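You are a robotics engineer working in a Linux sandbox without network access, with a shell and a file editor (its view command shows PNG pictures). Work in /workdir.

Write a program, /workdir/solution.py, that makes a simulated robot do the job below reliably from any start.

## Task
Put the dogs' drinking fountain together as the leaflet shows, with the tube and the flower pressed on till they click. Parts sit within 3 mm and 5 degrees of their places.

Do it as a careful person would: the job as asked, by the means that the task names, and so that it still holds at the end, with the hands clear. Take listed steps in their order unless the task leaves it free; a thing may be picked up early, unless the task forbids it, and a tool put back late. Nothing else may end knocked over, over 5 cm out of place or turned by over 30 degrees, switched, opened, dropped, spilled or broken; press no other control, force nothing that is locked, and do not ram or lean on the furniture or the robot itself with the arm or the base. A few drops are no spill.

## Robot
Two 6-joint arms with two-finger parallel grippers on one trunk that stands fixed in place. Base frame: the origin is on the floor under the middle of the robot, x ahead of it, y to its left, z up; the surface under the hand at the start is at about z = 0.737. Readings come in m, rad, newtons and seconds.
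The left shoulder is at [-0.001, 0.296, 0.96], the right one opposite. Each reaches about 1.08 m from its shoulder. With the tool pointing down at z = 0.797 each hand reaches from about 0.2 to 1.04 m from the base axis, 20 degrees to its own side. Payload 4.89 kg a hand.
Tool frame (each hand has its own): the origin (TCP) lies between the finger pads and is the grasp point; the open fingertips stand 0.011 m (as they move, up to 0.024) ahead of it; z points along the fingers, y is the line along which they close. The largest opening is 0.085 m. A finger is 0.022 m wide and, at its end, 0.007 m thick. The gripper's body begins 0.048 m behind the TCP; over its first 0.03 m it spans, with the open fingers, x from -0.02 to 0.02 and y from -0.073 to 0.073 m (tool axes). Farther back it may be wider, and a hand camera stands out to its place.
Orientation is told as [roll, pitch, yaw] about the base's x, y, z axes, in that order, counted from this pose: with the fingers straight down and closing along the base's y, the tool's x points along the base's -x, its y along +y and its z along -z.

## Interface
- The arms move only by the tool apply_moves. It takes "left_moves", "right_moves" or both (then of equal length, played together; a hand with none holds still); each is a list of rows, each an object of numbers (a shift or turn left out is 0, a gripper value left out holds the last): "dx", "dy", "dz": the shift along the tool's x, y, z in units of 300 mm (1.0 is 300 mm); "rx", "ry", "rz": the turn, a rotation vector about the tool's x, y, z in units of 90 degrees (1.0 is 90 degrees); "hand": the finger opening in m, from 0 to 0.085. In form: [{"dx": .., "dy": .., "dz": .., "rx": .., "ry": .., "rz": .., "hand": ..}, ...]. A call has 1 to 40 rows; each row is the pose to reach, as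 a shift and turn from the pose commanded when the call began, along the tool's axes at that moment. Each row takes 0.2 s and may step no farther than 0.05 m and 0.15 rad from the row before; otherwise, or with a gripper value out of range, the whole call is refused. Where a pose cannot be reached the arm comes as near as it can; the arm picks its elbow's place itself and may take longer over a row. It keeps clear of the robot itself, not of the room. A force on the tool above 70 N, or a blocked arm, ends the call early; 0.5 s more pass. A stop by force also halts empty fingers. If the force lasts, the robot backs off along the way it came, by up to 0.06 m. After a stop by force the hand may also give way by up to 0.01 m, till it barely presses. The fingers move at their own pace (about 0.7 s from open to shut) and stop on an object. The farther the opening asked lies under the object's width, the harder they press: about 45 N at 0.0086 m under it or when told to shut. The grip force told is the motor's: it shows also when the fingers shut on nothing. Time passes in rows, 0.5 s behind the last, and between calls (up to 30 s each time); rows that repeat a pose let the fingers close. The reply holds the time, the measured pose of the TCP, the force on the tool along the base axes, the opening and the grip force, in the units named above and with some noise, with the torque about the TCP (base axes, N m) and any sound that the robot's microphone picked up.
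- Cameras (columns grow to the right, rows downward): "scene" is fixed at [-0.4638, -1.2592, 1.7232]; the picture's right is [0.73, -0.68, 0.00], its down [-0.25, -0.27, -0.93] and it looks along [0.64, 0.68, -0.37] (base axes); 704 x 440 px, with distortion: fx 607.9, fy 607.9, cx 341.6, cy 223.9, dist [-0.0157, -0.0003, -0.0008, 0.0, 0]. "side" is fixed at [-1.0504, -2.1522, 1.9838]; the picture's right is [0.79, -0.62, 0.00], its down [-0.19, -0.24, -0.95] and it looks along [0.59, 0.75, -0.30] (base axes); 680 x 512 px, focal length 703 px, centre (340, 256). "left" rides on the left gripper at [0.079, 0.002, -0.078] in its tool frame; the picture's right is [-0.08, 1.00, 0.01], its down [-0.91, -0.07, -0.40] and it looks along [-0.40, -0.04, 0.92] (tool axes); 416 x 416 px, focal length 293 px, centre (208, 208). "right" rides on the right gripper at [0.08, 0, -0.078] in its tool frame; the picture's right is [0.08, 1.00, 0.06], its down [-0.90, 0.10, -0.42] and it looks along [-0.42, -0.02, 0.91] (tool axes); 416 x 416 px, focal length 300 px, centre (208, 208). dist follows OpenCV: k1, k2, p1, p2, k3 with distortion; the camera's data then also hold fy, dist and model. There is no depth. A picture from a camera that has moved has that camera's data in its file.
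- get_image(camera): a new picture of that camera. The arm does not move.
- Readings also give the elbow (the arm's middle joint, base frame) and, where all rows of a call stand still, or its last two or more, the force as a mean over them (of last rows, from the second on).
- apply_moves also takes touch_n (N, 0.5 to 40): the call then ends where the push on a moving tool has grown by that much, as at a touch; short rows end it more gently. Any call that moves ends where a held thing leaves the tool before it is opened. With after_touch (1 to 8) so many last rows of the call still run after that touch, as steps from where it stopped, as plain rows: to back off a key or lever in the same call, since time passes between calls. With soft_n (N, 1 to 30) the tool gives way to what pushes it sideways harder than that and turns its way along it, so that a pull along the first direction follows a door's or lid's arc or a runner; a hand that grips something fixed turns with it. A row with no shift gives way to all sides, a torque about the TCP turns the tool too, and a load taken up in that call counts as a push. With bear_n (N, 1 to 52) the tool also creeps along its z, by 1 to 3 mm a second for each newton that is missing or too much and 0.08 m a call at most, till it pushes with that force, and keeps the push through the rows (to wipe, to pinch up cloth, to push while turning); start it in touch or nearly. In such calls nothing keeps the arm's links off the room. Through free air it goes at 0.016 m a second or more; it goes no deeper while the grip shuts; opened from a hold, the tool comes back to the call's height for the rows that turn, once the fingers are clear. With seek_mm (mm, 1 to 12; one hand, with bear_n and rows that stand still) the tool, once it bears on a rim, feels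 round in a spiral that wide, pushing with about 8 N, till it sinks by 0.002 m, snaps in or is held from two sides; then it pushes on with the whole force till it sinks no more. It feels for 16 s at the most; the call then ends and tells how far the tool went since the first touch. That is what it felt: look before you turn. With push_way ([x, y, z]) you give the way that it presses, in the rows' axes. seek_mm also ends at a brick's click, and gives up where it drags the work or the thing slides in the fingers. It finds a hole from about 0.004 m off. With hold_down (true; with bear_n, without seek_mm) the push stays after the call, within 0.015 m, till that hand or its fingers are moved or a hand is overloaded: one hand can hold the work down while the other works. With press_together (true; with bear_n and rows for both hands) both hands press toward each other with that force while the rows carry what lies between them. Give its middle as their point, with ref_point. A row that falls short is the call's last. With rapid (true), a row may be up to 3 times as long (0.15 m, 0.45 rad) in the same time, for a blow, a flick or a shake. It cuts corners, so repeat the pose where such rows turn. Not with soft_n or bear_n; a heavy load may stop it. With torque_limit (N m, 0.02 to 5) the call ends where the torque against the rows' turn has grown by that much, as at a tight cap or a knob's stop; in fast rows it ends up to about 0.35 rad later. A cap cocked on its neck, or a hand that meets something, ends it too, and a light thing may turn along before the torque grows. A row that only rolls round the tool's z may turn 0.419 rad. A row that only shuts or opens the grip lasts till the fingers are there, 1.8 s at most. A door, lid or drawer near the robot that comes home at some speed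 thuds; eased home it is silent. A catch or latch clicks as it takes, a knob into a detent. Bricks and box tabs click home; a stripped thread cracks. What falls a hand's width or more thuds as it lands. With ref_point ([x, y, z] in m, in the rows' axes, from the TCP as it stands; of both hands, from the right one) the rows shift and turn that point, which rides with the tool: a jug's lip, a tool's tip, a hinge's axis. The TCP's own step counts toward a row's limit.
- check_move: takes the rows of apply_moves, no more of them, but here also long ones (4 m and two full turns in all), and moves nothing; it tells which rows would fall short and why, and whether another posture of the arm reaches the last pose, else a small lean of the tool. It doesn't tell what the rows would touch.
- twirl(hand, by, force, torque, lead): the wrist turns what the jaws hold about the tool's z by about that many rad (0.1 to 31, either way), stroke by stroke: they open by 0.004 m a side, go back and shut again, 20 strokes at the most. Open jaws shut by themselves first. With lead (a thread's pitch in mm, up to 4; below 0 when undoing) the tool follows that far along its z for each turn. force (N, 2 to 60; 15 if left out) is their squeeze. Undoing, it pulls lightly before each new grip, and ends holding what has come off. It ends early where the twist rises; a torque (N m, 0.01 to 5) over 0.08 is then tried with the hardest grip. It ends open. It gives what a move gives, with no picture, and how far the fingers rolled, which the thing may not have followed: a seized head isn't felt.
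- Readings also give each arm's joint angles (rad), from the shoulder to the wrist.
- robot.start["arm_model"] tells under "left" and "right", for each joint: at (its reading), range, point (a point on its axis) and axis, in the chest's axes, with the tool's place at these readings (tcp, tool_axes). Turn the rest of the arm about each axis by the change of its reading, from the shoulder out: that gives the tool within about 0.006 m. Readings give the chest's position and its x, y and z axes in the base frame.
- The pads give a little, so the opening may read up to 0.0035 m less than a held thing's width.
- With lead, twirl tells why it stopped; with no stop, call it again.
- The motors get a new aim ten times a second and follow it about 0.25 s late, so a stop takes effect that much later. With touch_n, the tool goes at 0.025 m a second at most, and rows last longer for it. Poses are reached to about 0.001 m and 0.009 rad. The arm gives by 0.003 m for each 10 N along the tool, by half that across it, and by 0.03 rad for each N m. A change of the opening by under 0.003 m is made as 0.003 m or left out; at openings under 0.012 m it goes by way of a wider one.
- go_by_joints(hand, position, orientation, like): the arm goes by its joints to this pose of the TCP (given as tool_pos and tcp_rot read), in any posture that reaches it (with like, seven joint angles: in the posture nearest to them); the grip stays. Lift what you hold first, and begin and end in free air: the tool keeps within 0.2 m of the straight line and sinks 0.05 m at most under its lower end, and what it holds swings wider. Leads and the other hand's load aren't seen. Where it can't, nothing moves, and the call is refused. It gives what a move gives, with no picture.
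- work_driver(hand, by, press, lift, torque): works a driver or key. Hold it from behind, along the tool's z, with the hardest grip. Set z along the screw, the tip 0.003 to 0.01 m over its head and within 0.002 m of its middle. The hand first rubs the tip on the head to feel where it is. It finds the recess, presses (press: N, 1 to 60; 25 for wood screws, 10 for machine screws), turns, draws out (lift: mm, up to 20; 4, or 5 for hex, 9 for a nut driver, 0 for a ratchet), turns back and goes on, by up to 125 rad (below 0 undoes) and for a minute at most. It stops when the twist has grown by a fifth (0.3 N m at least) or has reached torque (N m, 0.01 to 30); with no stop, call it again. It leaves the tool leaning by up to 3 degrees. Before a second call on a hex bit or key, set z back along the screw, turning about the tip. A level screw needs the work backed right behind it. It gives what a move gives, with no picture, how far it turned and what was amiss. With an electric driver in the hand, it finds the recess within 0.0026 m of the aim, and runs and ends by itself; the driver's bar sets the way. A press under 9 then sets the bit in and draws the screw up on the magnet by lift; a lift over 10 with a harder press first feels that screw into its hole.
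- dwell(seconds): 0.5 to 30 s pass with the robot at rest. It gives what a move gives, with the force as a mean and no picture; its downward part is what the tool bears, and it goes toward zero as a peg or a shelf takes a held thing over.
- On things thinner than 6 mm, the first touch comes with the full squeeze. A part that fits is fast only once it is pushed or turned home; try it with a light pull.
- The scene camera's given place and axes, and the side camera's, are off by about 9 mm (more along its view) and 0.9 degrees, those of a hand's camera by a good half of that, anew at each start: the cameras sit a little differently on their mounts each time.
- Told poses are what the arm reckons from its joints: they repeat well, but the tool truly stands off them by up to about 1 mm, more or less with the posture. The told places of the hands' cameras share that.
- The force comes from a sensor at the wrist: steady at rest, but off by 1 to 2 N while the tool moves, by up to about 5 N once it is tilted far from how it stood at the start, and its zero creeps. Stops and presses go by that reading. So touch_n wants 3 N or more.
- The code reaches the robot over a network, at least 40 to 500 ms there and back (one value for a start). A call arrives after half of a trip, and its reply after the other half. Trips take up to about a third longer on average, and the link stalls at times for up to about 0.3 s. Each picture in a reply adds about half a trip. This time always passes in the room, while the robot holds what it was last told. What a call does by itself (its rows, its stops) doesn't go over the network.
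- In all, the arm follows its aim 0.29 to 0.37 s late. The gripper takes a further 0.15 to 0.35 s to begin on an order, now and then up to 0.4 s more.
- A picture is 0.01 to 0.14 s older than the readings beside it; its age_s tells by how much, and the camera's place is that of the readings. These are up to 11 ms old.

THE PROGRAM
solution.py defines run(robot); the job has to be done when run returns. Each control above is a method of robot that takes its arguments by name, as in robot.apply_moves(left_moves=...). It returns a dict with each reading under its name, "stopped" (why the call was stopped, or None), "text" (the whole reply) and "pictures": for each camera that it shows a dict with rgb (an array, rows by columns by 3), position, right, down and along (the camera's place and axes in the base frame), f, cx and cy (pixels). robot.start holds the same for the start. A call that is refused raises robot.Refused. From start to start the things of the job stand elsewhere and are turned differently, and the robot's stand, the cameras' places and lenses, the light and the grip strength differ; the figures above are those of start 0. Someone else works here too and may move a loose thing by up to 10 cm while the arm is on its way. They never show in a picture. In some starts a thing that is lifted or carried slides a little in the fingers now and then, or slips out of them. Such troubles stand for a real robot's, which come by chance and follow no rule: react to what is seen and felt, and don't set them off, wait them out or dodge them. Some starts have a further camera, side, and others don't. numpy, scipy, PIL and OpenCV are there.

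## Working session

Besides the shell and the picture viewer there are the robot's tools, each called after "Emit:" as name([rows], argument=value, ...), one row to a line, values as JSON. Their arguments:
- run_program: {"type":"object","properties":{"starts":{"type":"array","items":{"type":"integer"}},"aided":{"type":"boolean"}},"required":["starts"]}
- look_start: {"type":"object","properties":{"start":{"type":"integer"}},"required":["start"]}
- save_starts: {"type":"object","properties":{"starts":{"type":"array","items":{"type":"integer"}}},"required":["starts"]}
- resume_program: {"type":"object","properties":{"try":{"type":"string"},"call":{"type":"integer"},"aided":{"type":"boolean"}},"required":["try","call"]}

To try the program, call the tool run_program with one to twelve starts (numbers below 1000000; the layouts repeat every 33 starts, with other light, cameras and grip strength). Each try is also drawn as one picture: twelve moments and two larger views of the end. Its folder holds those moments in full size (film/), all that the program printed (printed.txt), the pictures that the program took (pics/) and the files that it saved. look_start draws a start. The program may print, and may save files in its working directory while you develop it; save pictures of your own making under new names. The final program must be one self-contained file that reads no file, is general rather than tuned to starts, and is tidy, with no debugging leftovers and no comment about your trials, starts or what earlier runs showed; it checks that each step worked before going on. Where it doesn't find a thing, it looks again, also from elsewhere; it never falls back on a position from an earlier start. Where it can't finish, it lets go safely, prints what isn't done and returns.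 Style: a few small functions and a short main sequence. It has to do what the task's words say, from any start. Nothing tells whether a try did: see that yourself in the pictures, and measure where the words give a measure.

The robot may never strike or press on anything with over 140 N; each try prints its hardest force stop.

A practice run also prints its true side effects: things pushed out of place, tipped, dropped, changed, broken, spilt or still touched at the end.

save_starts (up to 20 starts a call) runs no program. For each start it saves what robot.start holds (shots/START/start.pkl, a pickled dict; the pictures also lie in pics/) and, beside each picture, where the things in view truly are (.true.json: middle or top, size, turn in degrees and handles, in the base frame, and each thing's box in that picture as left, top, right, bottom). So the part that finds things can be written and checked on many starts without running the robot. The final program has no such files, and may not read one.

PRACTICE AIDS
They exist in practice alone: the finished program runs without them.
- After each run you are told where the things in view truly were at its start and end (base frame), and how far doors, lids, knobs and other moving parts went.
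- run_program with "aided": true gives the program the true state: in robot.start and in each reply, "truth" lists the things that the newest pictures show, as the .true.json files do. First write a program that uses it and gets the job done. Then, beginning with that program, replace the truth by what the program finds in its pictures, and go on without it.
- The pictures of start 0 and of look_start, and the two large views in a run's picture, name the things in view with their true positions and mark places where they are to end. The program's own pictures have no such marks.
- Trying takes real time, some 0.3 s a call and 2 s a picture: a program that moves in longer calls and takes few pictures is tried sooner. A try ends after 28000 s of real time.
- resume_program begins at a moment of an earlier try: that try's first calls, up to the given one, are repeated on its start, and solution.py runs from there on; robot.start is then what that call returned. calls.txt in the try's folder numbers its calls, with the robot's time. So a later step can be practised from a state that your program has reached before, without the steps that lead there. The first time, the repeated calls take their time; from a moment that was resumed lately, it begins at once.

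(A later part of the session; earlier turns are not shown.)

```bash
cd /workdir; sed -n 420,820p solution.py
```

```text
    if part is TUBE and clearance(carried(pose, np.outer(range(12, 79), MM * UP)), others) < -MM:
        score *= 0.7  # it would run through another part
    return vetted(views, part, pose, score)


def realign(views, pose):
    """The tube's pose after a wide search across and along it, since its shading can pass for its edges."""
    for lean, aside in ((20 * DEG, 12 * MM), (7.5 * DEG, 4.5 * MM)):
        for turns, shifts in ((grid(lean, lean / 5), grid(aside, 1.5 * MM)),
                              (BOTH_WAYS, np.outer(range(-40, 41), MM * UP))):
            pose, _ = match(views, TUBE, swung(pose, TUBE.height / 2, turns), shifts @ pose[:3, :3].T, freedom(2, 2, 3))
    return pose


def hunt(views, part, middle, reach, others):
    """Poses near middle, with their support and the best first, of a part that may have fallen any way up."""
    step = 2 * MM + reach / 100
    spots = middle + grid(reach, step)
    scores, poses, finds = np.zeros(len(spots)), np.zeros((len(spots), 4, 4)), []
    for pose, shifts in landings(part, spots, step, others):
        likely = np.flatnonzero(colour_share(views, part, pose, shifts) > 0.4)
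        if len(likely):
            new = support(views, part, shifted(pose, middle), (), shifts[likely] - middle, 7 * MM)
            better = likely[new > scores[likely]]
            scores[likely] = np.maximum(scores[likely], new)
            poses[better] = pose
            poses[better, :3, 3] += shifts[better]
    while len(finds) < 40 and scores.max() > 0.05:
        top = scores.argmax()
        finds.append(settle(views, part, poses[top], others))
        scores[np.linalg.norm(spots - spots[top], axis=1) < 2.3 * step] = 0
    if part is TUBE:
        finds = [best([find, settle(views, part, realign(views, find[0]), others)]) for find in ranked(finds)[:10]]
    return ranked(finds)


def solve_mount(views, sightings, guess, doubt):
    """The camera's true place on its bracket, and the basin's pose, from its sightings in the views."""
    prior = state = np.r_[np.zeros(6), guess[:3, 3]]
    slack = np.r_[[0.01] * 3, [0.02] * 3, [doubt] * 3]
    for reach in (2, 3, 2, 1.5):
        traces = [view.trace(BASIN, pose, (), reach) for view, pose in zip(views, sightings)]

        def misfit(step):
            new = state + step
            return np.concatenate([((view.project(points + new[6:], nudged(view.told, new[:6])) - pixels)
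                                    * normals).sum(1) for view, (points, normals, pixels, _) in zip(views, traces)])

        for scale in (10, reach / 4):
            state = state + robust_step(misfit, np.concatenate([trace[3] for trace in traces]),
                                        state - prior, slack, scale)
        sightings = [frame(state[6:])] * len(views)
        for view in views:
            view.camera = nudged(view.told, state[:6])
    return nudged(np.eye(4), state[:6]), frame(state[6:])


# ---------------------------------------------------------------- arms

def leaning(heading, lean):
    """Tool axes with the camera facing the heading and the fingers tipped that way by lean."""
    return turn(heading * UP) @ turn((0, -lean, 0)) @ DOWN


def raised(pose, height):
    """The pose lifted to at least this height."""
    return shifted(pose, max(0, height - pose[2, 3]) * UP)


class Arm:
    """One arm with its gripper and camera; aim is the commanded pose, pose the measured one."""

    def __init__(self, robot, side):
        self.robot, self.side, self.sign = robot, side, 1 if side == 'left' else -1
        self.shoulder = np.add(robot.start['arm_model'][side]['point'][0], robot.start['chest position'])
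        self.clicks = 0
        self.read(robot.start)
        self.aim, self.correction = self.pose, np.eye(4)
        self.mount = np.linalg.inv(self.pose) @ camera_pose(robot.start['pictures'].get(side) or self.picture())

    def read(self, reply):
        self.pose = frame(reply[f'{self.side}_tool_pos'],
                          Rotation.from_euler('xyz', reply[f'{self.side}_tcp_rot']).as_matrix() @ DOWN)
        self.gap, self.stopped = reply[f'{self.side}_finger_gap'], reply['stopped'] or ''
        self.clicks += any(sound in str(reply.get('heard')) for sound in ('snap', 'click'))

    def picture(self):
        return self.robot.get_image(camera=self.side)['pictures'][self.side]

    def look(self):
        return View(self.picture(), self.mount, self.correction, self.gap)

    def rows(self, poses, step):
        """Rows for apply_moves that lead from the commanded pose straight through the poses."""
        rows = []
        for begin, end in zip((self.aim,) + poses, poses):
            way = between(begin, end)
            count = int(max(np.linalg.norm(way[:3]) / step, np.linalg.norm(way[3:]) / 0.13)) + 1
            for share in np.arange(1, count + 1) / count:
                values = between(self.aim, nudged(begin, share * way)) / np.repeat((0.3, 90 * DEG), 3)
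                rows.append(dict(zip(('dx', 'dy', 'dz', 'rx', 'ry', 'rz'), values.tolist())))
        return rows

    def play(self, rows, **options):
        try:
            self.read(self.robot.apply_moves(**{f'{self.side}_moves': rows}, **options))
        except self.robot.Refused as refusal:
            raise Trouble(f'a move was refused: {refusal}') from None

    def move(self, *poses, gap=None, step=0.04):
        """Moves through free air; raises Trouble if the arm is stopped or falls short."""
        rows, before = self.rows(poses, step), self.gap
        if len(rows) > 40 and len(poses) > 1:
            self.move(*poses[:-1], gap=gap, step=step)
            return self.move(poses[-1], step=step)
        self.play(rows if gap is None else [dict(row, hand=float(gap)) for row in rows])
        miss = between(poses[-1], self.pose)
        if self.stopped or np.linalg.norm(miss[:3]) > 8 * MM:
            self.aim = self.pose
            if 'left the tool' in self.stopped and self.gap > before - 3 * MM:  # a soft thing may only have shifted
                return self.move(*poses, gap=gap, step=step)
            raise Trouble(self.stopped or f'the {self.side} arm fell short')
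        close = np.linalg.norm(miss[:3]) < 1.5 * MM and np.linalg.norm(miss[3:]) < 0.8 * DEG
        self.aim = nudged(poses[-1], 0.25 * miss) if close else self.pose

    def feel(self, pose, newtons, step=3 * MM):
        """Moves toward the pose until the push has grown by so many newtons or what is held gives way."""
        begin, way = self.aim[:3, 3], unit(pose[:3, 3] - self.aim[:3, 3])
        self.play(self.rows((pose,), max(step, (pose[:3, 3] - begin) @ way / 39)), touch_n=newtons)
        if self.stopped and not any(reason in self.stopped for reason in ('as was asked', 'left the tool')):
            self.aim = self.pose
            raise Trouble(self.stopped)
        self.aim = frame(begin + way * ((self.pose[:3, 3] - begin) @ way), pose[:3, :3]) if self.stopped else pose

    def set_gap(self, gap):
        for _ in range(3):
            self.play([{'hand': float(np.clip(gap, 0, 0.085))}])
            if not self.stopped:
                return
            self.aim = self.pose

    def holds(self, part):
        return abs(self.gap - part.width) < 7.5 * MM

    def bearing(self, point):
        """The heading of the arm's plane when its wrist is over the point."""
        x, y, _ = point - self.shoulder
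        return np.arctan2(y, x) + self.sign * np.arcsin(min(1, 0.134 / np.hypot(x, y)))

    def wrist(self, pose):
        """The places of the three wrist joints at this pose, from the hand inward."""
        last = pose[:3, 3] - 0.242 * pose[:3, 2]
        heading = self.bearing(last)
        across = np.array([-np.sin(heading), np.cos(heading), 0])
        middle = last - 0.1 * unit(np.cross(pose[:3, 2], across))
        return np.array([last, middle, middle + self.sign * 0.134 * across])

    def posture(self, pose):
        """The distance from shoulder to wrist and the roll of the last joint at this pose."""
        last, middle, inner = self.wrist(pose)
        x, y, _ = (last - middle) @ pose[:3, :3]
        return np.linalg.norm(inner - self.shoulder), np.arctan2(y, -x)

    def unwind(self, end):
        """Rolls the hand on the spot if the straight way to the end pose would take the wrist to its stop."""
        way = between(self.aim, end)
        rolls = [self.posture(nudged(self.aim, share * way))[1] for share in np.linspace(0, 1, 30)]
        if np.abs(rolls).max() > 2.9:
            for _ in range(2):
                self.move(nudged(self.aim, (0, 0, 0, 0, 0, (rolls[-1] - rolls[0]) / 2)))

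    def drawn_in(self, pose):
        """The pose, shifted toward the shoulder if it is out of reach."""
        excess = max(0, self.posture(pose)[0] - REACH)
        return shifted(pose, 1.1 * excess * unit((self.shoulder - pose[:3, 3]) * (1, 1, 0)))

    def detour(self, begin, end):
        """The poses that lead from begin to end, drawn in where a turn takes the wrist out of reach."""
        passed = (nudged(begin, share * between(begin, end)) for share in np.arange(1, 8) / 8)
        return [self.drawn_in(pose) for pose in passed if self.posture(pose)[0] > REACH] + [end]

    def reaches(self, *poses):
        return all(0.29 < stretch < REACH - 5 * MM and abs(roll) < 2.7 for stretch, roll in map(self.posture, poses))


def gripper_points(gap):
    """Points on the outside of fingers, gripper, camera and wrist, in the tool frame."""
    tip, pad = fingertip(gap), gap / 2
    corners = [(0.011, pad, tip), (0.011, pad + 0.008, tip), (0.008, pad + 0.013, tip - 0.008),
               (0.012, pad + 0.019, tip - 0.026), (0.016, pad + 0.028, tip - 0.042),
               (0.02, 0.06 + 0.3 * pad, -0.055), (0.05, 0.03, -0.075), (0.06, 0.06, -0.2)]
    sections = np.vstack([np.linspace(*pair, 6) for pair in zip(corners, corners[1:])])
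    points = [(x * i, y * j, z) for x, y, z in sections for i in (-1, 0, 1) for j in (-1, 0, 1) if j or z < -0.05]
    camera = [(x, y, -0.042 - 0.43 * x) for x in np.linspace(0.04, 0.1, 11) for y in np.linspace(-0.025, 0.025, 5)]
    return np.array(points + camera)


def clearance(points, parts):
    """The least distance of the points from the parts, taken to be solid down to the table."""
    least = 0.02
    for part in parts:
        x, y, z = carried(np.linalg.inv(part.pose), points).T
        inner, outer, bottom, top, petals = part.rings.T[..., None]
        radial = np.maximum(inner - np.hypot(x, y), np.hypot(x, y) - outer - petals)
        axial = z - top if tilt(part.pose) < 20 * DEG else np.maximum(z - top, bottom - z)
        least = min(least, np.maximum(radial, axial).min())
    return least


def hold(part, height, lean, depth):
    """The tool's pose in the part's frame when it grips at this height and lean, its tips at most depth past there."""
    if abs(lean) < 50 * DEG:
        depth = min(depth, (part.grip_height - part.grip_floor - 0.011 * abs(np.sin(lean))) / np.cos(lean))
    axes = leaning(0, lean)
    return frame(height * UP - axes[:, 2] * (fingertip(part.width) - depth), axes)


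def backed(pose, distance):
    """The tool pose drawn back along the fingers."""
    return shifted(pose, -distance * pose[:3, 2])


# ---------------------------------------------------------------- the bench

def facing():
    """The basin's pose, turned so that its x points away from the robot."""
    return frame(BASIN.pose[:3, 3], turn(np.arctan2(BASIN.pose[1, 3], BASIN.pose[0, 3]) * UP))


def places():
    """Points on the table, beside and before the basin, around which to look for parts."""
    return carried(facing(), np.array([(-0.02, 0.26, 0), (0.08, -0.29, 0), (-0.15, -0.27, 0), (-0.15, 0.1, 0)]))


def leftward(arm, pose):
    """How far left of the basin, where the wall is, the wrist comes at this pose."""
    return carried(np.linalg.inv(facing()), arm.wrist(pose))[:, 1].max()


def viewpoint(bench, arm, target, distance, swing, lean):
    """A pose, as near to this distance, swing and lean (in degrees) as may be, that aims the camera at the target."""
    options = np.array(list(product(range(swing - 90, swing + 91, 15), range(-20, 46, 5), (0, 0.04, 0.08))))
    for swing, lean, extra in options[np.argsort(abs(options - (swing, lean, 0)) @ (3, 1, 600))]:
        axes = leaning(arm.bearing(target) + swing * DEG, lean * DEG)
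        pose = frame(target - axes @ (arm.mount[:3, 3] + (distance + extra) * arm.mount[:3, 2]), axes)
        if arm.reaches(pose) and leftward(arm, pose) < ELBOW_ROOM and room(bench, arm, None, pose, 0.085) > 0.015:
            return pose
    raise Trouble(f'the {arm.side} hand cannot look at {target.round(2)}')


class Bench:
    """Both arms and what is known of the things on the table."""

    def __init__(self, robot):
        self.left, self.right = self.arms = Arm(robot, 'left'), Arm(robot, 'right')
        self.table, self.wall = TABLE, ELBOW_ROOM + 0.1
        self.fitted, self.tried = [BASIN], []
        for part in (BASIN,) + LEAFLET:
            part.pose, part.astray, part.clicked, part.misses = None, False, False, 0

    def others(self, part):
        return [other for other in (BASIN,) + LEAFLET if other is not part and other.pose is not None]

    def vacant(self, part, pose):
        """Whether the part can stand on the table at this pose, with no other part there."""
        return all(apart(pose, other.pose) > other.radius for other in self.others(part))

    def nearest(self, pose):
        """The arms, the one nearer to the pose first."""
        return sorted(self.arms, key=lambda arm: np.linalg.norm(pose[:3, 3] - arm.shoulder))

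    def park(self, arm):
        """Draws the hand back toward its shoulder, out of the other's way and off the wall."""
        way = unit((BASIN.pose[:3, 3] - arm.shoulder) * (1, 1, 0))
        spot = arm.shoulder + 0.34 * turn((arm is self.right) * -45 * DEG * UP) @ way + 0.08 * UP
        if np.linalg.norm(arm.pose[:3, 3] - spot) > 0.02:
            self.cross(arm, frame(spot, leaning(arm.bearing(spot), 0)))

    def overhead(self, arm, pose):
        """The pose lifted clear of all things, and drawn in where that is out of reach."""
        return arm.drawn_in(raised(pose, self.table + 0.19))

    def cross(self, arm, pose, gap=0.085):
        """Takes the empty hand over all things to the pose."""
        if arm.aim[2, 3] < self.table + 0.15:
            arm.move(self.overhead(arm, arm.aim))
        arm.unwind(pose)
        begin = self.overhead(arm, arm.aim)
        arm.move(begin, *arm.detour(begin, self.overhead(arm, pose)), pose, gap=gap)

    def travel(self, arm, pose, gap=0.085):
        """Like cross, with the other hand parked first."""
        self.park(self.left if arm is self.right else self.right)
        self.cross(arm, pose, gap)

    def let_go(self, arm):
        """Eases off, opens the fingers a little and lifts the hand clear."""
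        if arm.aim[2, 3] < arm.pose[2, 3] - MM:
            arm.move(raised(arm.aim, arm.pose[2, 3]))
        arm.set_gap(arm.gap + 12 * MM)
        arm.move(self.overhead(arm, shifted(arm.aim, 0.04 * UP)), step=0.025)

    def view(self, arm, target, distance, swing=0, lean=0):
        self.travel(arm, viewpoint(self, arm, target, distance, swing, lean))
        return arm.look()

    def views(self, target, distance, swings):
        """Pictures of the target by the nearer hand from several sides, given in degrees; steep ones in the basin."""
        arm, inside = self.nearest(frame(target))[0], apart(frame(target), BASIN.pose) < BASIN.radius
        return [self.view(arm, target, distance, swing, 15 if swing and not inside else -10) for swing in swings]

    def fountain(self):
        """The fitted parts as one shape."""
        shape = Part('fountain', np.vstack([part.rings + part.seat * np.array([0, 0, 1, 1, 0])
                                            for part in self.fitted]) / MM, hue=BASIN.hue)
        shape.pose = BASIN.pose
        return shape


def find_basin(bench):
    """Turns the hand cameras over the table from where they are until one sees the basin."""
    for heading, arm in product((25, 0, 50, -25), (bench.right, bench.left)):
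        arm.move(frame(arm.aim[:3, 3], leaning(-arm.sign * heading * DEG, 20 * DEG)))
        views = [arm.look()]
        eye, along = views[0].camera[:3, 3], views[0].camera[:3, 2]
        middle = eye + along * (TABLE - eye[2]) / along[2]
        pose, score = search(views, BASIN, middle, 0.45, np.arange(-0.03, 0.031, 0.01), play=10)
        if score > 0.5:
            BASIN.pose = pose
            return
    raise Trouble('the basin was not found')


def calibrate(bench):
    """Views the basin from several sides to find each camera's true mounting and the table's height."""
    find_basin(bench)
    for arm, doubt in zip(bench.nearest(BASIN.pose), (1.0, 0.5 * MM)):
        views, sightings = [], []
        for swing, lean in ((0, 35), (60, 20), (30, 0), (-30, 0), (-60, 20)):
            view = bench.view(arm, BASIN.pose[:3, 3] + 0.05 * UP, 0.28, swing, lean)
            pose, score = search([view], BASIN, BASIN.pose[:3, 3], 0.135, np.arange(-0.02, 0.021, 0.008), play=10)
            if score > 0.45:
                views.append(view)
                sightings.append(refine([view], BASIN, pose, freedom(10, 10, 2)))
        steady = [i for i, pose in enumerate(sightings) if apart(pose, sightings[-1]) < 0.035]
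        if len(steady) < 4:
            raise Trouble('the basin did not stay in sight')
        views, sightings = [views[i] for i in steady], [sightings[i] for i in steady]
        correction, pose = solve_mount(views, sightings, BASIN.pose, doubt)
        if min(support([view], BASIN, pose)[0] for view in views) < 0.55:
            raise Trouble('the basin moved while it was measured')
        arm.correction = correction
        if doubt > 0.1:
            BASIN.pose, bench.table = pose, pose[2, 3]
    return True


def survey(bench):
    """Looks over the table and notes where the loose parts stand."""
    scores = {part: 0.7 * part.sure for part in LEAFLET}
    for middle in places():
        views = bench.views(middle, 0.4, (-25, 25))
        finds = [(part, *search(views, part, middle, 0.24, (0, BOARD), [BASIN])) for part in LEAFLET]
        for part, pose, score in ranked(finds):
            if score > scores[part] and bench.vacant(part, pose):
                part.pose, scores[part] = pose, score
        if all(scores[part] > part.sure for part in LEAFLET):
            break
    return True


def guesses(bench, part, middles):
    """Points where distant views, around one middle after the other, seem to show the part."""
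    others = bench.others(part)
    for middle in middles:
        views = bench.views(middle, 0.36, (-45, 0, 45))
        for finds in (lambda: [search(views, part, middle, 0.22, (0, BOARD), others)],
                      lambda: hunt(views, part, middle, 0.18, others)[:8]):
            yield from (carried(pose, part.height / 2 * UP) for pose, score in finds() if score > 0.6 * part.sure)


def on_seat(views, part, others):
    """The part's best pose on its seat, and its support, with a bonus for being where it belongs."""
    poses = spins(part, shifted(BASIN.pose, part.seat * UP))
    pose, score = match(views, part, poses, grid(0.001, 0.001), freedom(1, 0.5, 1, 20), others)
    return vetted(views, part, pose, 1.25 * score)


def relocate(bench, part):
    """Searches for a part that was moved or has fallen, beginning where it was last, and looks closely at it."""
    last = [] if part.pose is None else [np.r_[part.pose[:2, 3], bench.table]]
    tried, finds, others, part.pose = [], [], bench.others(part), None
    for guess in guesses(bench, part, [*last, BASIN.pose[:3, 3], *places()]):
        if all(np.linalg.norm(guess - old) > 0.02 for old in tried):
            tried.append(guess)
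            views, under = bench.views(guess, 0.17 + 1.3 * part.radius, (-60, 0, 60)), np.r_[guess[:2], bench.table]
            pose, score = search(views, part, under, 0.03, (0, BOARD), others)
            if score and bench.vacant(part, pose):
                finds.append((pose, score + 0.05))
            finds += [on_seat(views, part, others)] + hunt(views, part, under, 0.03, others)
            if best(finds)[1] > part.sure - min(0.05, 0.01 * len(tried)):
```

```bash
cd /workdir; sed -n 820,1210p solution.py
```

```text
            if best(finds)[1] > part.sure - min(0.05, 0.01 * len(tried)):
                break
    if best(finds)[1] < 0.8 * part.sure:
        raise Trouble(f'the {part.name} was not found')
    part.pose, part.astray = best(finds)[0], False


def sight(bench, views, part):
    """Updates a loose part's pose from views on the way to it."""
    levels, others = bench.table - part.pose[2, 3] + np.array([0, BOARD]), bench.others(part)
    standing = tilt(part.pose) < DEG and abs(levels).min() < 3 * MM
    if standing:
        pose, score = match(views, part, spins(part, part.pose), grid(0.012, 0.0015, levels), freedom(5, 0.1, 0, 20),
                            others)
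    else:
        pose, score = match(views, part, [part.pose], grid(0.003, 0.001), freedom(0.5, 0.5, 0.5, 2), others)
    if score < (0.3 if standing else 0.24):
        raise Trouble(f'the {part.name} is not where it was')
    part.pose = pose


def sight_fountain(bench, view, cover=(), doubt=0.0):
    """Updates the fountain's pose from a view in which parts may cover it, if it is off by more than doubt."""
    shape = bench.fountain()
    pose, score = match([view], shape, [shape.pose], grid(0.009, 0.0015), freedom(5, 0.02), cover)
    if score < 0.3:
        pose, score = match([view], shape, [shape.pose], grid(0.12, 0.003), freedom(5, 0.02), cover)
        if score < 0.45:
            raise Trouble('the basin is not where it was')
    if apart(pose, shape.pose) > doubt:
        for part in bench.fitted:
            part.pose = frame((*pose[:2, 3], bench.table + part.seat))


def sight_seat(bench, view, part):
    """Where the part's foot has to go: on the axis of its mate, as this view shows it."""
    sight_fountain(bench, view, [part])
    centre = BASIN.pose
    if part.mate:
        centre = refine([view], part.mate, part.mate.pose, freedom(1, 0.02), bench.others(part.mate), (2.5, 2, 1.5))
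    return np.r_[centre[:2, 3], bench.table + part.seat]


def squashed(arm, part):
    """How the grip flattens the part, in the part's frame."""
    return np.diag([1, min(1, (arm.gap + MM) / part.width) if part is FOAM else 1, 1, 1])


def check_grip(bench, arm, view, part, grip):
    """The held part's pose in the tool frame, measured anew since it may have slid in the fingers."""
    pose, flat, spin = view.tool @ grip, squashed(arm, part), 5 * (part is FLOWER)
    poses = swung(pose, part.grip_height, np.outer(range(-24, 25, 3), (0, DEG, 0))) @ flat
    slid, score = match([view], part, poses, grid(0.018, 0.001) @ pose[:3, [0, 2, 1]].T, freedom(2, 2, 3, spin),
                        bench.fitted, 10)
    still = match([view], part, [pose @ flat], np.zeros((1, 3)), freedom(0.2, 0.2, 0.2, spin), bench.fitted)
    pose, score = best([still, (slid, score - 0.07 - 0.3 * tilt(np.linalg.inv(pose) @ slid))])
    if not arm.holds(part) or score < 0.2 or part.hue and colour_share([view], part, pose)[0] < 0.3:
        raise Trouble(f'the {part.name} has slipped')
    part.pose = pose @ np.linalg.inv(flat)
    part.pose[:3, :3] = Rotation.from_matrix(part.pose[:3, :3]).as_matrix()
    return np.linalg.inv(view.tool) @ part.pose


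def seated(bench, part):
    """Looks at the part on the fountain and tells whether it is home."""
    arm = min(bench.arms, key=lambda arm: apart(arm.pose, BASIN.pose))
    view = bench.view(arm, BASIN.pose[:3, 3] + (part.seat + part.height) * UP, 0.24)
    if part is not DISH:
        sight_fountain(bench, view, [part])
    poses, others = spins(part, shifted(BASIN.pose, part.seat * UP)), bench.others(part)
    proud = match([view], part, poses, grid(0.004, 0.002, np.arange(0.004, 0.04, 0.003)), freedom(3, 3, 3, 20), others)
    part.pose, score = best([on_seat([view], part, others), vetted([view], part, *proud)])
    return score > 0.7 * part.sure and near_seat(part, 2.5 * MM, 4 * DEG)


def near_seat(part, height, angle):
    """Whether the part is on the fountain's axis, and no higher over its seat and no more tilted than this."""
    over = part.pose[2, 3] - BASIN.pose[2, 3] - part.seat
    return apart(part.pose, BASIN.pose) < 3 * MM and over < height and tilt(part.pose) < angle


# ---------------------------------------------------------------- planning

# The arm takes the part at the pose start: at height on its axis, the fingers open to gap, the tool at grasp to it.
Route = namedtuple('Route', 'cost arm height gap grasp start goal')
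# How far the fingertips go past the place to hold, and how much wider than it they open, in mm; the best first.
GRIPS = ((16, 18), (8, 12), (4, 8), (0, 8), (-4, 8), (-8, 8))


def cheapest(options):
    return min((option for option in options if option), key=lambda option: option[0], default=None)


def room(bench, arm, part, tool, gap, floor=0.0):
    """How far the hand and wrist stay from the things other than the part, and from a floor over the table."""
    wrist = arm.wrist(tool)
    if wrist[0, 0] > max(tool[0, 3] + 0.06, BASIN.pose[0, 3] + 0.08) or leftward(arm, tool) > bench.wall:
        return 0.0  # the leaflet and the wall are there
    points = np.vstack([carried(tool, gripper_points(gap)), wrist - 0.09 * UP])
    return min(clearance(points, bench.others(part)), 2 * (points[:, 2].min() - bench.table - floor))


def stances(bench, arm, part, pose, gap, grasp, beyond):
    """Costs and poses, spun about the part's axis, of the ways to have the part in this grasp at this pose."""
    floor = BOARD * (carried(pose, skin(part))[:, 2].min() > bench.table + BOARD / 2)
    for spin in range(0, 360, 60 if part is FLOWER else 15):
        spun = nudged(pose, (0, 0, 0, 0, 0, spin * DEG))
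        tool = spun @ grasp
        slant = 180 - tilt(tool) / DEG
        above = shifted(tool, (carry_height(bench, part, pose) - pose[2, 3]) * UP)
        if slant < 72 and arm.reaches(tool, backed(tool, 0.1), above, shifted(above, beyond * spun[:3, 0])):
            spare = min(room(bench, arm, part, backed(tool, distance), gap, floor) for distance in (0, 0.02, 0.04))
            repeats = sum(1 + (abs(tool[:3, 1] @ old[:3, 1]) > 0.8)
                          for who, what, old in bench.tried if (who, what) == (arm, part) and apart(tool, old) < 0.02)
            if spare > 1.5 * MM:
                roll = abs(arm.posture(tool)[1]) / DEG
                cramp = 3 * max(0, 8 - spare / MM) + 0.6 * max(0, leftward(arm, tool) - ELBOW_ROOM) / MM
                yield slant ** 2 / 30 + roll / 6 + cramp + 13 * repeats, spun


def plan(bench, part, goal, height, leans, beyond=0.0):
    """The cheapest route that brings the part to the goal pose, with a deep and wide grip if there is one."""
    for depth, margin in np.roll(GRIPS, -part.misses, axis=0) * MM:
        routes, gap = [], part.width + margin
        for arm, lean in product(bench.arms, leans):
            grasp = hold(part, height, lean * DEG, depth)
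            start = cheapest(stances(bench, arm, part, part.pose, gap, grasp, 0))
            end = start and cheapest(stances(bench, arm, part, goal, gap, grasp, beyond))
            if end:
                cost = start[0] + end[0] + 50 * np.linalg.norm(part.pose[:3, 3] - arm.shoulder) - depth / MM
                routes.append(Route(cost, arm, height, gap, grasp, start[1], end[1]))
        if routes:
            return cheapest(routes)


def choose_route(bench, part):
    """A route to the seat or, where that is awkward, to a free spot from which the part is easier to take."""
    upright, seat = tilt(part.pose) < 10 * DEG, shifted(BASIN.pose, part.seat * UP)
    direct = plan(bench, part, seat, part.grip_height, range(0 if upright else -20, 26, 5), OVERSHOOT * part.wide)
    leans = range(0, 41, 5) if upright else range(-40, 41, 10) if part.wide else range(-150, 151, 15)
    spot, ways = free_spot(bench, part), [(part.grip_height, 0, 0)]
    if not (upright or part.wide):
        ways += product([part.grip_height], (55, 80, 90), (0, 90, -90))
        ways += product((0.011, 0.034) if part is TUBE else (), [90], (0, 90, -90))
    for height, slope, heading in ways:
        goal = frame(spot, turn(heading * DEG * UP) @ turn((0, -slope * DEG, 0)))
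        sunk = max(0, spot[2] - carried(goal, skin(part))[:, 2].min())
        relay = plan(bench, part, shifted(goal, sunk * UP), height, leans)
        if direct or relay:
            route = cheapest([direct, relay and relay._replace(cost=relay.cost + 35)])
            return route, route is direct
    raise Trouble(f'the {part.name} cannot be reached')


def carry_height(bench, part, pose):
    """The height for the part's foot at which it clears all things, tilted as at this pose."""
    sag = part.radius * np.sin(tilt(pose)) + part.height * max(0, -pose[2, 2])
    return max(bench.table + (0.135 if TUBE in bench.fitted else 0.11) + sag, pose[2, 3])


def free_spot(bench, part):
    """A clear place on the table before the basin, which both hands reach."""
    def space(spot):
        return min([0.045] + [apart(frame(spot), other.pose) - other.radius - max(part.radius, part.height)
                              for other in bench.others(part) if other not in bench.fitted])

    return max(BASIN.pose[:3, 3] + circle(0.185, 0, (180 + np.array([0, -15, 15, -30, 30, -45, 45])) * DEG), key=space)


# ---------------------------------------------------------------- handling

def close_in(bench, part, route):
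    """Brings the open fingers around the part, watching it on the way; tells whether they got far enough."""
    def tool(distance=0.0):
        spun = [nudged(part.pose, (0, 0, 0, 0, 0, spin * DEG)) for spin in range(0, 360, 60 if part is FLOWER else 1)]
        part.pose = max(spun, key=lambda pose: pose[:3, 0] @ route.start[:3, 0])
        return backed(part.pose @ route.grasp, distance)

    def depth(pose):
        return fingertip(part.width) - carried(np.linalg.inv(pose) @ part.pose, route.height * UP)[2]

    arm, views = route.arm, []
    bench.tried.append((arm, part, tool()))
    bench.travel(arm, tool(0.1), route.gap)
    for distance in (part.height - part.grip_height + 0.035, 0.012, min(0, depth(tool()) - 3 * MM)):
        views.append(arm.look())
        sight(bench, views[-1:], part)
        sight(bench, views, part)
        arm.feel(tool(distance), 5, 4 * MM)
    if arm.stopped:
        arm.move(backed(arm.aim, MM))
    return depth(arm.pose) > -5 * MM


def pick(bench, part, route):
    """Grips the part and returns its pose in the tool frame."""
    arm, around = route.arm, close_in(bench, part, route)
    if around:
        arm.set_gap(part.width - part.squeeze)
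    if not (around and arm.holds(part)):
        part.misses += 1
        raise Trouble(f'the fingers missed the {part.name}')
    part.misses = 0
    view, flat, loose = arm.look(), squashed(arm, part), tilt(part.pose) > DEG
    slack = freedom(2, 0.1 + 2 * loose, 3 * loose, 10 * (part is FLOWER))
    pose, _ = match([view], part, [part.pose @ flat], grid(0.002, 0.001), slack, bench.others(part))
    return np.linalg.inv(view.tool) @ pose @ np.linalg.inv(flat)


def carry(bench, arm, part, goal, grip):
    """Lifts the held part and takes it over the goal; returns a view from there."""
    try:
        for pose, step in ((arm.aim @ grip, 0.02), (goal, 0.03)):
            tool = raised(pose, carry_height(bench, part, pose)) @ np.linalg.inv(grip)
            arm.unwind(tool)
            arm.move(*arm.detour(arm.aim, tool), step=step)
    finally:
        part.pose = arm.pose @ grip
    return arm.look()


def set_down(bench, arm, part, goal, grip):
    """Carries the held part to the goal on the table and lets go."""
    view = carry(bench, arm, part, goal, grip)
    if tilt(grip) > 130 * DEG:  # the camera cannot judge a part that lies across the fingers
        with suppress(Trouble):  # however it hangs now, it is best let go near the table
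            grip = check_grip(bench, arm, view, part, grip)
    tool, part.pose = goal @ np.linalg.inv(grip), goal
    arm.move(shifted(tool, 0.04 * UP), step=0.02)
    arm.feel(shifted(tool, -3 * MM * UP), 4)
    bench.let_go(arm)


def lower(bench, arm, part, goal, grip):
    """Lowers the held part to the goal, trying a little to each side where it catches."""
    angles = np.arange(6) * 2.4
    end = (1.5 if part.wide else -3) * MM * UP  # the discs stop just short, so as not to bear on the brittle basin
    for i, aside in enumerate(np.vstack([np.zeros((2, 3)), circle(1.2 * MM, 0, angles), circle(2.2 * MM, 0, angles)])):
        home = shifted(goal, aside) @ np.linalg.inv(grip)
        if aside.any():
            arm.move(raised(home, arm.pose[2, 3] + 1.5 * MM))
        arm.feel(shifted(home, end), 6 if i else 4, 2.5 * MM)
        if (arm.pose @ grip)[2, 3] > goal[2, 3] + part.short and i % 4 == 1:
            grip = check_grip(bench, arm, arm.look(), part, grip)
        if (arm.pose @ grip)[2, 3] < goal[2, 3] + part.short:
            return
    raise Trouble(f'the {part.name} does not go down')


def hover(bench, arm, part, goal, grip, height):
    """The tool pose that has the held part over the goal, at this height over the table."""
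    if room(bench, arm, part, goal @ np.linalg.inv(grip), arm.gap) <= 0:
        raise Trouble(f'the {part.name} sits askew in the fingers')
    return raised(goal, bench.table + height) @ np.linalg.inv(grip)


def line_up(bench, arm, part, goal, grip):
    """Brings the held part to just over the fountain; returns the goal and the grip as seen from there."""
    view = carry(bench, arm, part, shifted(goal, OVERSHOOT * part.wide * goal[:3, 0]), grip)
    grip = check_grip(bench, arm, view, part, grip)
    if part.wide:
        with suppress(Trouble):  # the part may hide the basin altogether
            sight_fountain(bench, view, [part], doubt=6 * MM)
    if not part.wide or apart(goal, BASIN.pose) > 4 * MM:
        goal = frame(sight_seat(bench, view, part), goal[:3, :3])
    if part.entry < BASIN.height:
        arm.move(hover(bench, arm, part, goal, grip, 0.11))
        arm.feel(hover(bench, arm, part, goal, grip, part.entry + 0.02), 5, 5 * MM)
        view = arm.look()
        grip = check_grip(bench, arm, view, part, grip)
        goal = frame(sight_seat(bench, view, part), goal[:3, :3])
        if apart(goal, part.pose) > 0.02:
            raise Trouble('the basin has moved')
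    arm.move(hover(bench, arm, part, goal, grip, part.entry + 0.008))
    return goal, grip


def insert(bench, arm, part, goal, grip):
    """Lines the held part up, lowers it home, presses it on if it clicks, and lets go."""
    goal, grip = line_up(bench, arm, part, goal, grip)
    clicks = arm.clicks
    lower(bench, arm, part, goal, grip)
    if part.clicks:
        arm.feel(shifted(arm.aim, -0.017 * UP), 28, MM)
    elif part is not FOAM:  # centre it in its play, so that the offsets do not add up from part to part
        arm.move(shifted(arm.aim, (BASIN.pose - arm.pose @ grip)[:3, 3].clip(-2 * MM, 2 * MM) * (1, 1, 0)))
    part.pose = goal
    bench.let_go(arm)
    part.clicked = arm.clicks > clicks


def bring(bench, part):
    """Moves the part one leg of its way; tells whether that led to its seat."""
    route, to_seat = choose_route(bench, part)
    arm, goal = route.arm, route.goal
    if to_seat and part.wide:  # in the hand it would hide its seat
        bench.travel(arm, raised(goal, bench.table + 0.14) @ route.grasp)
        goal = frame(sight_seat(bench, arm.look(), part), goal[:3, :3])
    grip = pick(bench, part, route)
    origin = arm.pose @ grip
    try:
        (insert if to_seat else set_down)(bench, arm, part, goal, grip)
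    except Trouble as trouble:
        if not arm.holds(part):
            raise
        print(f'Trouble: {trouble}; putting the {part.name} back')
        set_down(bench, arm, part, origin, grip)
        raise Trouble(f'the {part.name} has to be taken anew') from None
    part.astray = part is FLOWER or tilt(goal) > 10 * DEG  # it may tip over
    return to_seat


def push_home(bench, part):
    """Presses on the part from above with the fingertips: lightly, or till it clicks."""
    top = BASIN.pose[:3, 3] + (part.seat + part.push_height) * UP
    for lean, arm in product(np.arange(0, 41, 5) * DEG, bench.nearest(BASIN.pose)):
        axes = leaning(arm.bearing(top), lean)
        tool = frame(top - axes @ (min(lean / 10, 0.01), 0, fingertip(part.push_gap)), axes)
        if arm.reaches(shifted(tool, 0.04 * UP)):
            break
    bench.travel(arm, shifted(tool, 0.04 * UP), part.push_gap)
    tool = shifted(tool, (sight_seat(bench, arm.look(), part) - top) * (1, 1, 0))
    arm.move(shifted(tool, 0.035 * UP))
    clicks = arm.clicks
    arm.feel(shifted(tool, -0.01 * UP), 10)
    for step in (MM, 3 * MM):
        if part.clicks and not part.clicked and arm.clicks == clicks:
            arm.feel(shifted(tool, -0.035 * UP), 40, step)
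    arm.move(bench.overhead(arm, shifted(arm.aim, 0.04 * UP)))
    part.clicked |= arm.clicks > clicks


def fit(bench, part):
    """One go at bringing the part home; tells whether it is there."""
    def done():
        return seated(bench, part) and (part.clicked or not part.clicks)

    if part.astray or part.pose is None:
        sight_fountain(bench, bench.views(BASIN.pose[:3, 3], 0.42, (0,))[0])
        relocate(bench, part)
    part.astray = True
    if not near_seat(part, 4 * MM, 5 * DEG) and not bring(bench, part):
        return False
    if done():
        return True
    if near_seat(part, part.short + 6 * MM, 12 * DEG):
        push_home(bench, part)
        if done():
            return True
    part.astray = True
    raise Trouble(f'the {part.name} did not go home')


def free_hands(bench):
    """Lets go and lifts the hands after a trouble, and keeps off the wall where it has blocked an arm."""
    for arm in bench.arms:
        if 'blocked' in arm.stopped and BASIN.pose is not None and leftward(arm, arm.pose) > ELBOW_ROOM:
            bench.wall = leftward(arm, arm.pose) - 0.03
        if arm.pose[2, 3] < bench.table + 0.18:
            with suppress(Trouble):
                bench.let_go(arm)


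def persist(bench, step, *details):
    """Repeats a step until it has worked, freeing the hands after each trouble."""
    for _ in range(10):
        try:
            if step(bench, *details):
                return
        except Trouble as trouble:
            print('Trouble:', trouble)
            free_hands(bench)
    raise Trouble('a step failed again and again')


def run(robot):
    bench = Bench(robot)
    try:
        persist(bench, calibrate)
        persist(bench, survey)
        for part in LEAFLET:
            persist(bench, fit, part)
            bench.fitted.append(part)
        for arm in bench.arms:
            bench.park(arm)
    except Trouble as trouble:
        print('Stopped:', trouble)
    missing = [part.name for part in LEAFLET if part not in bench.fitted]
    print('Not fitted: ' + ', '.join(missing) if missing else 'The fountain is complete.')
```

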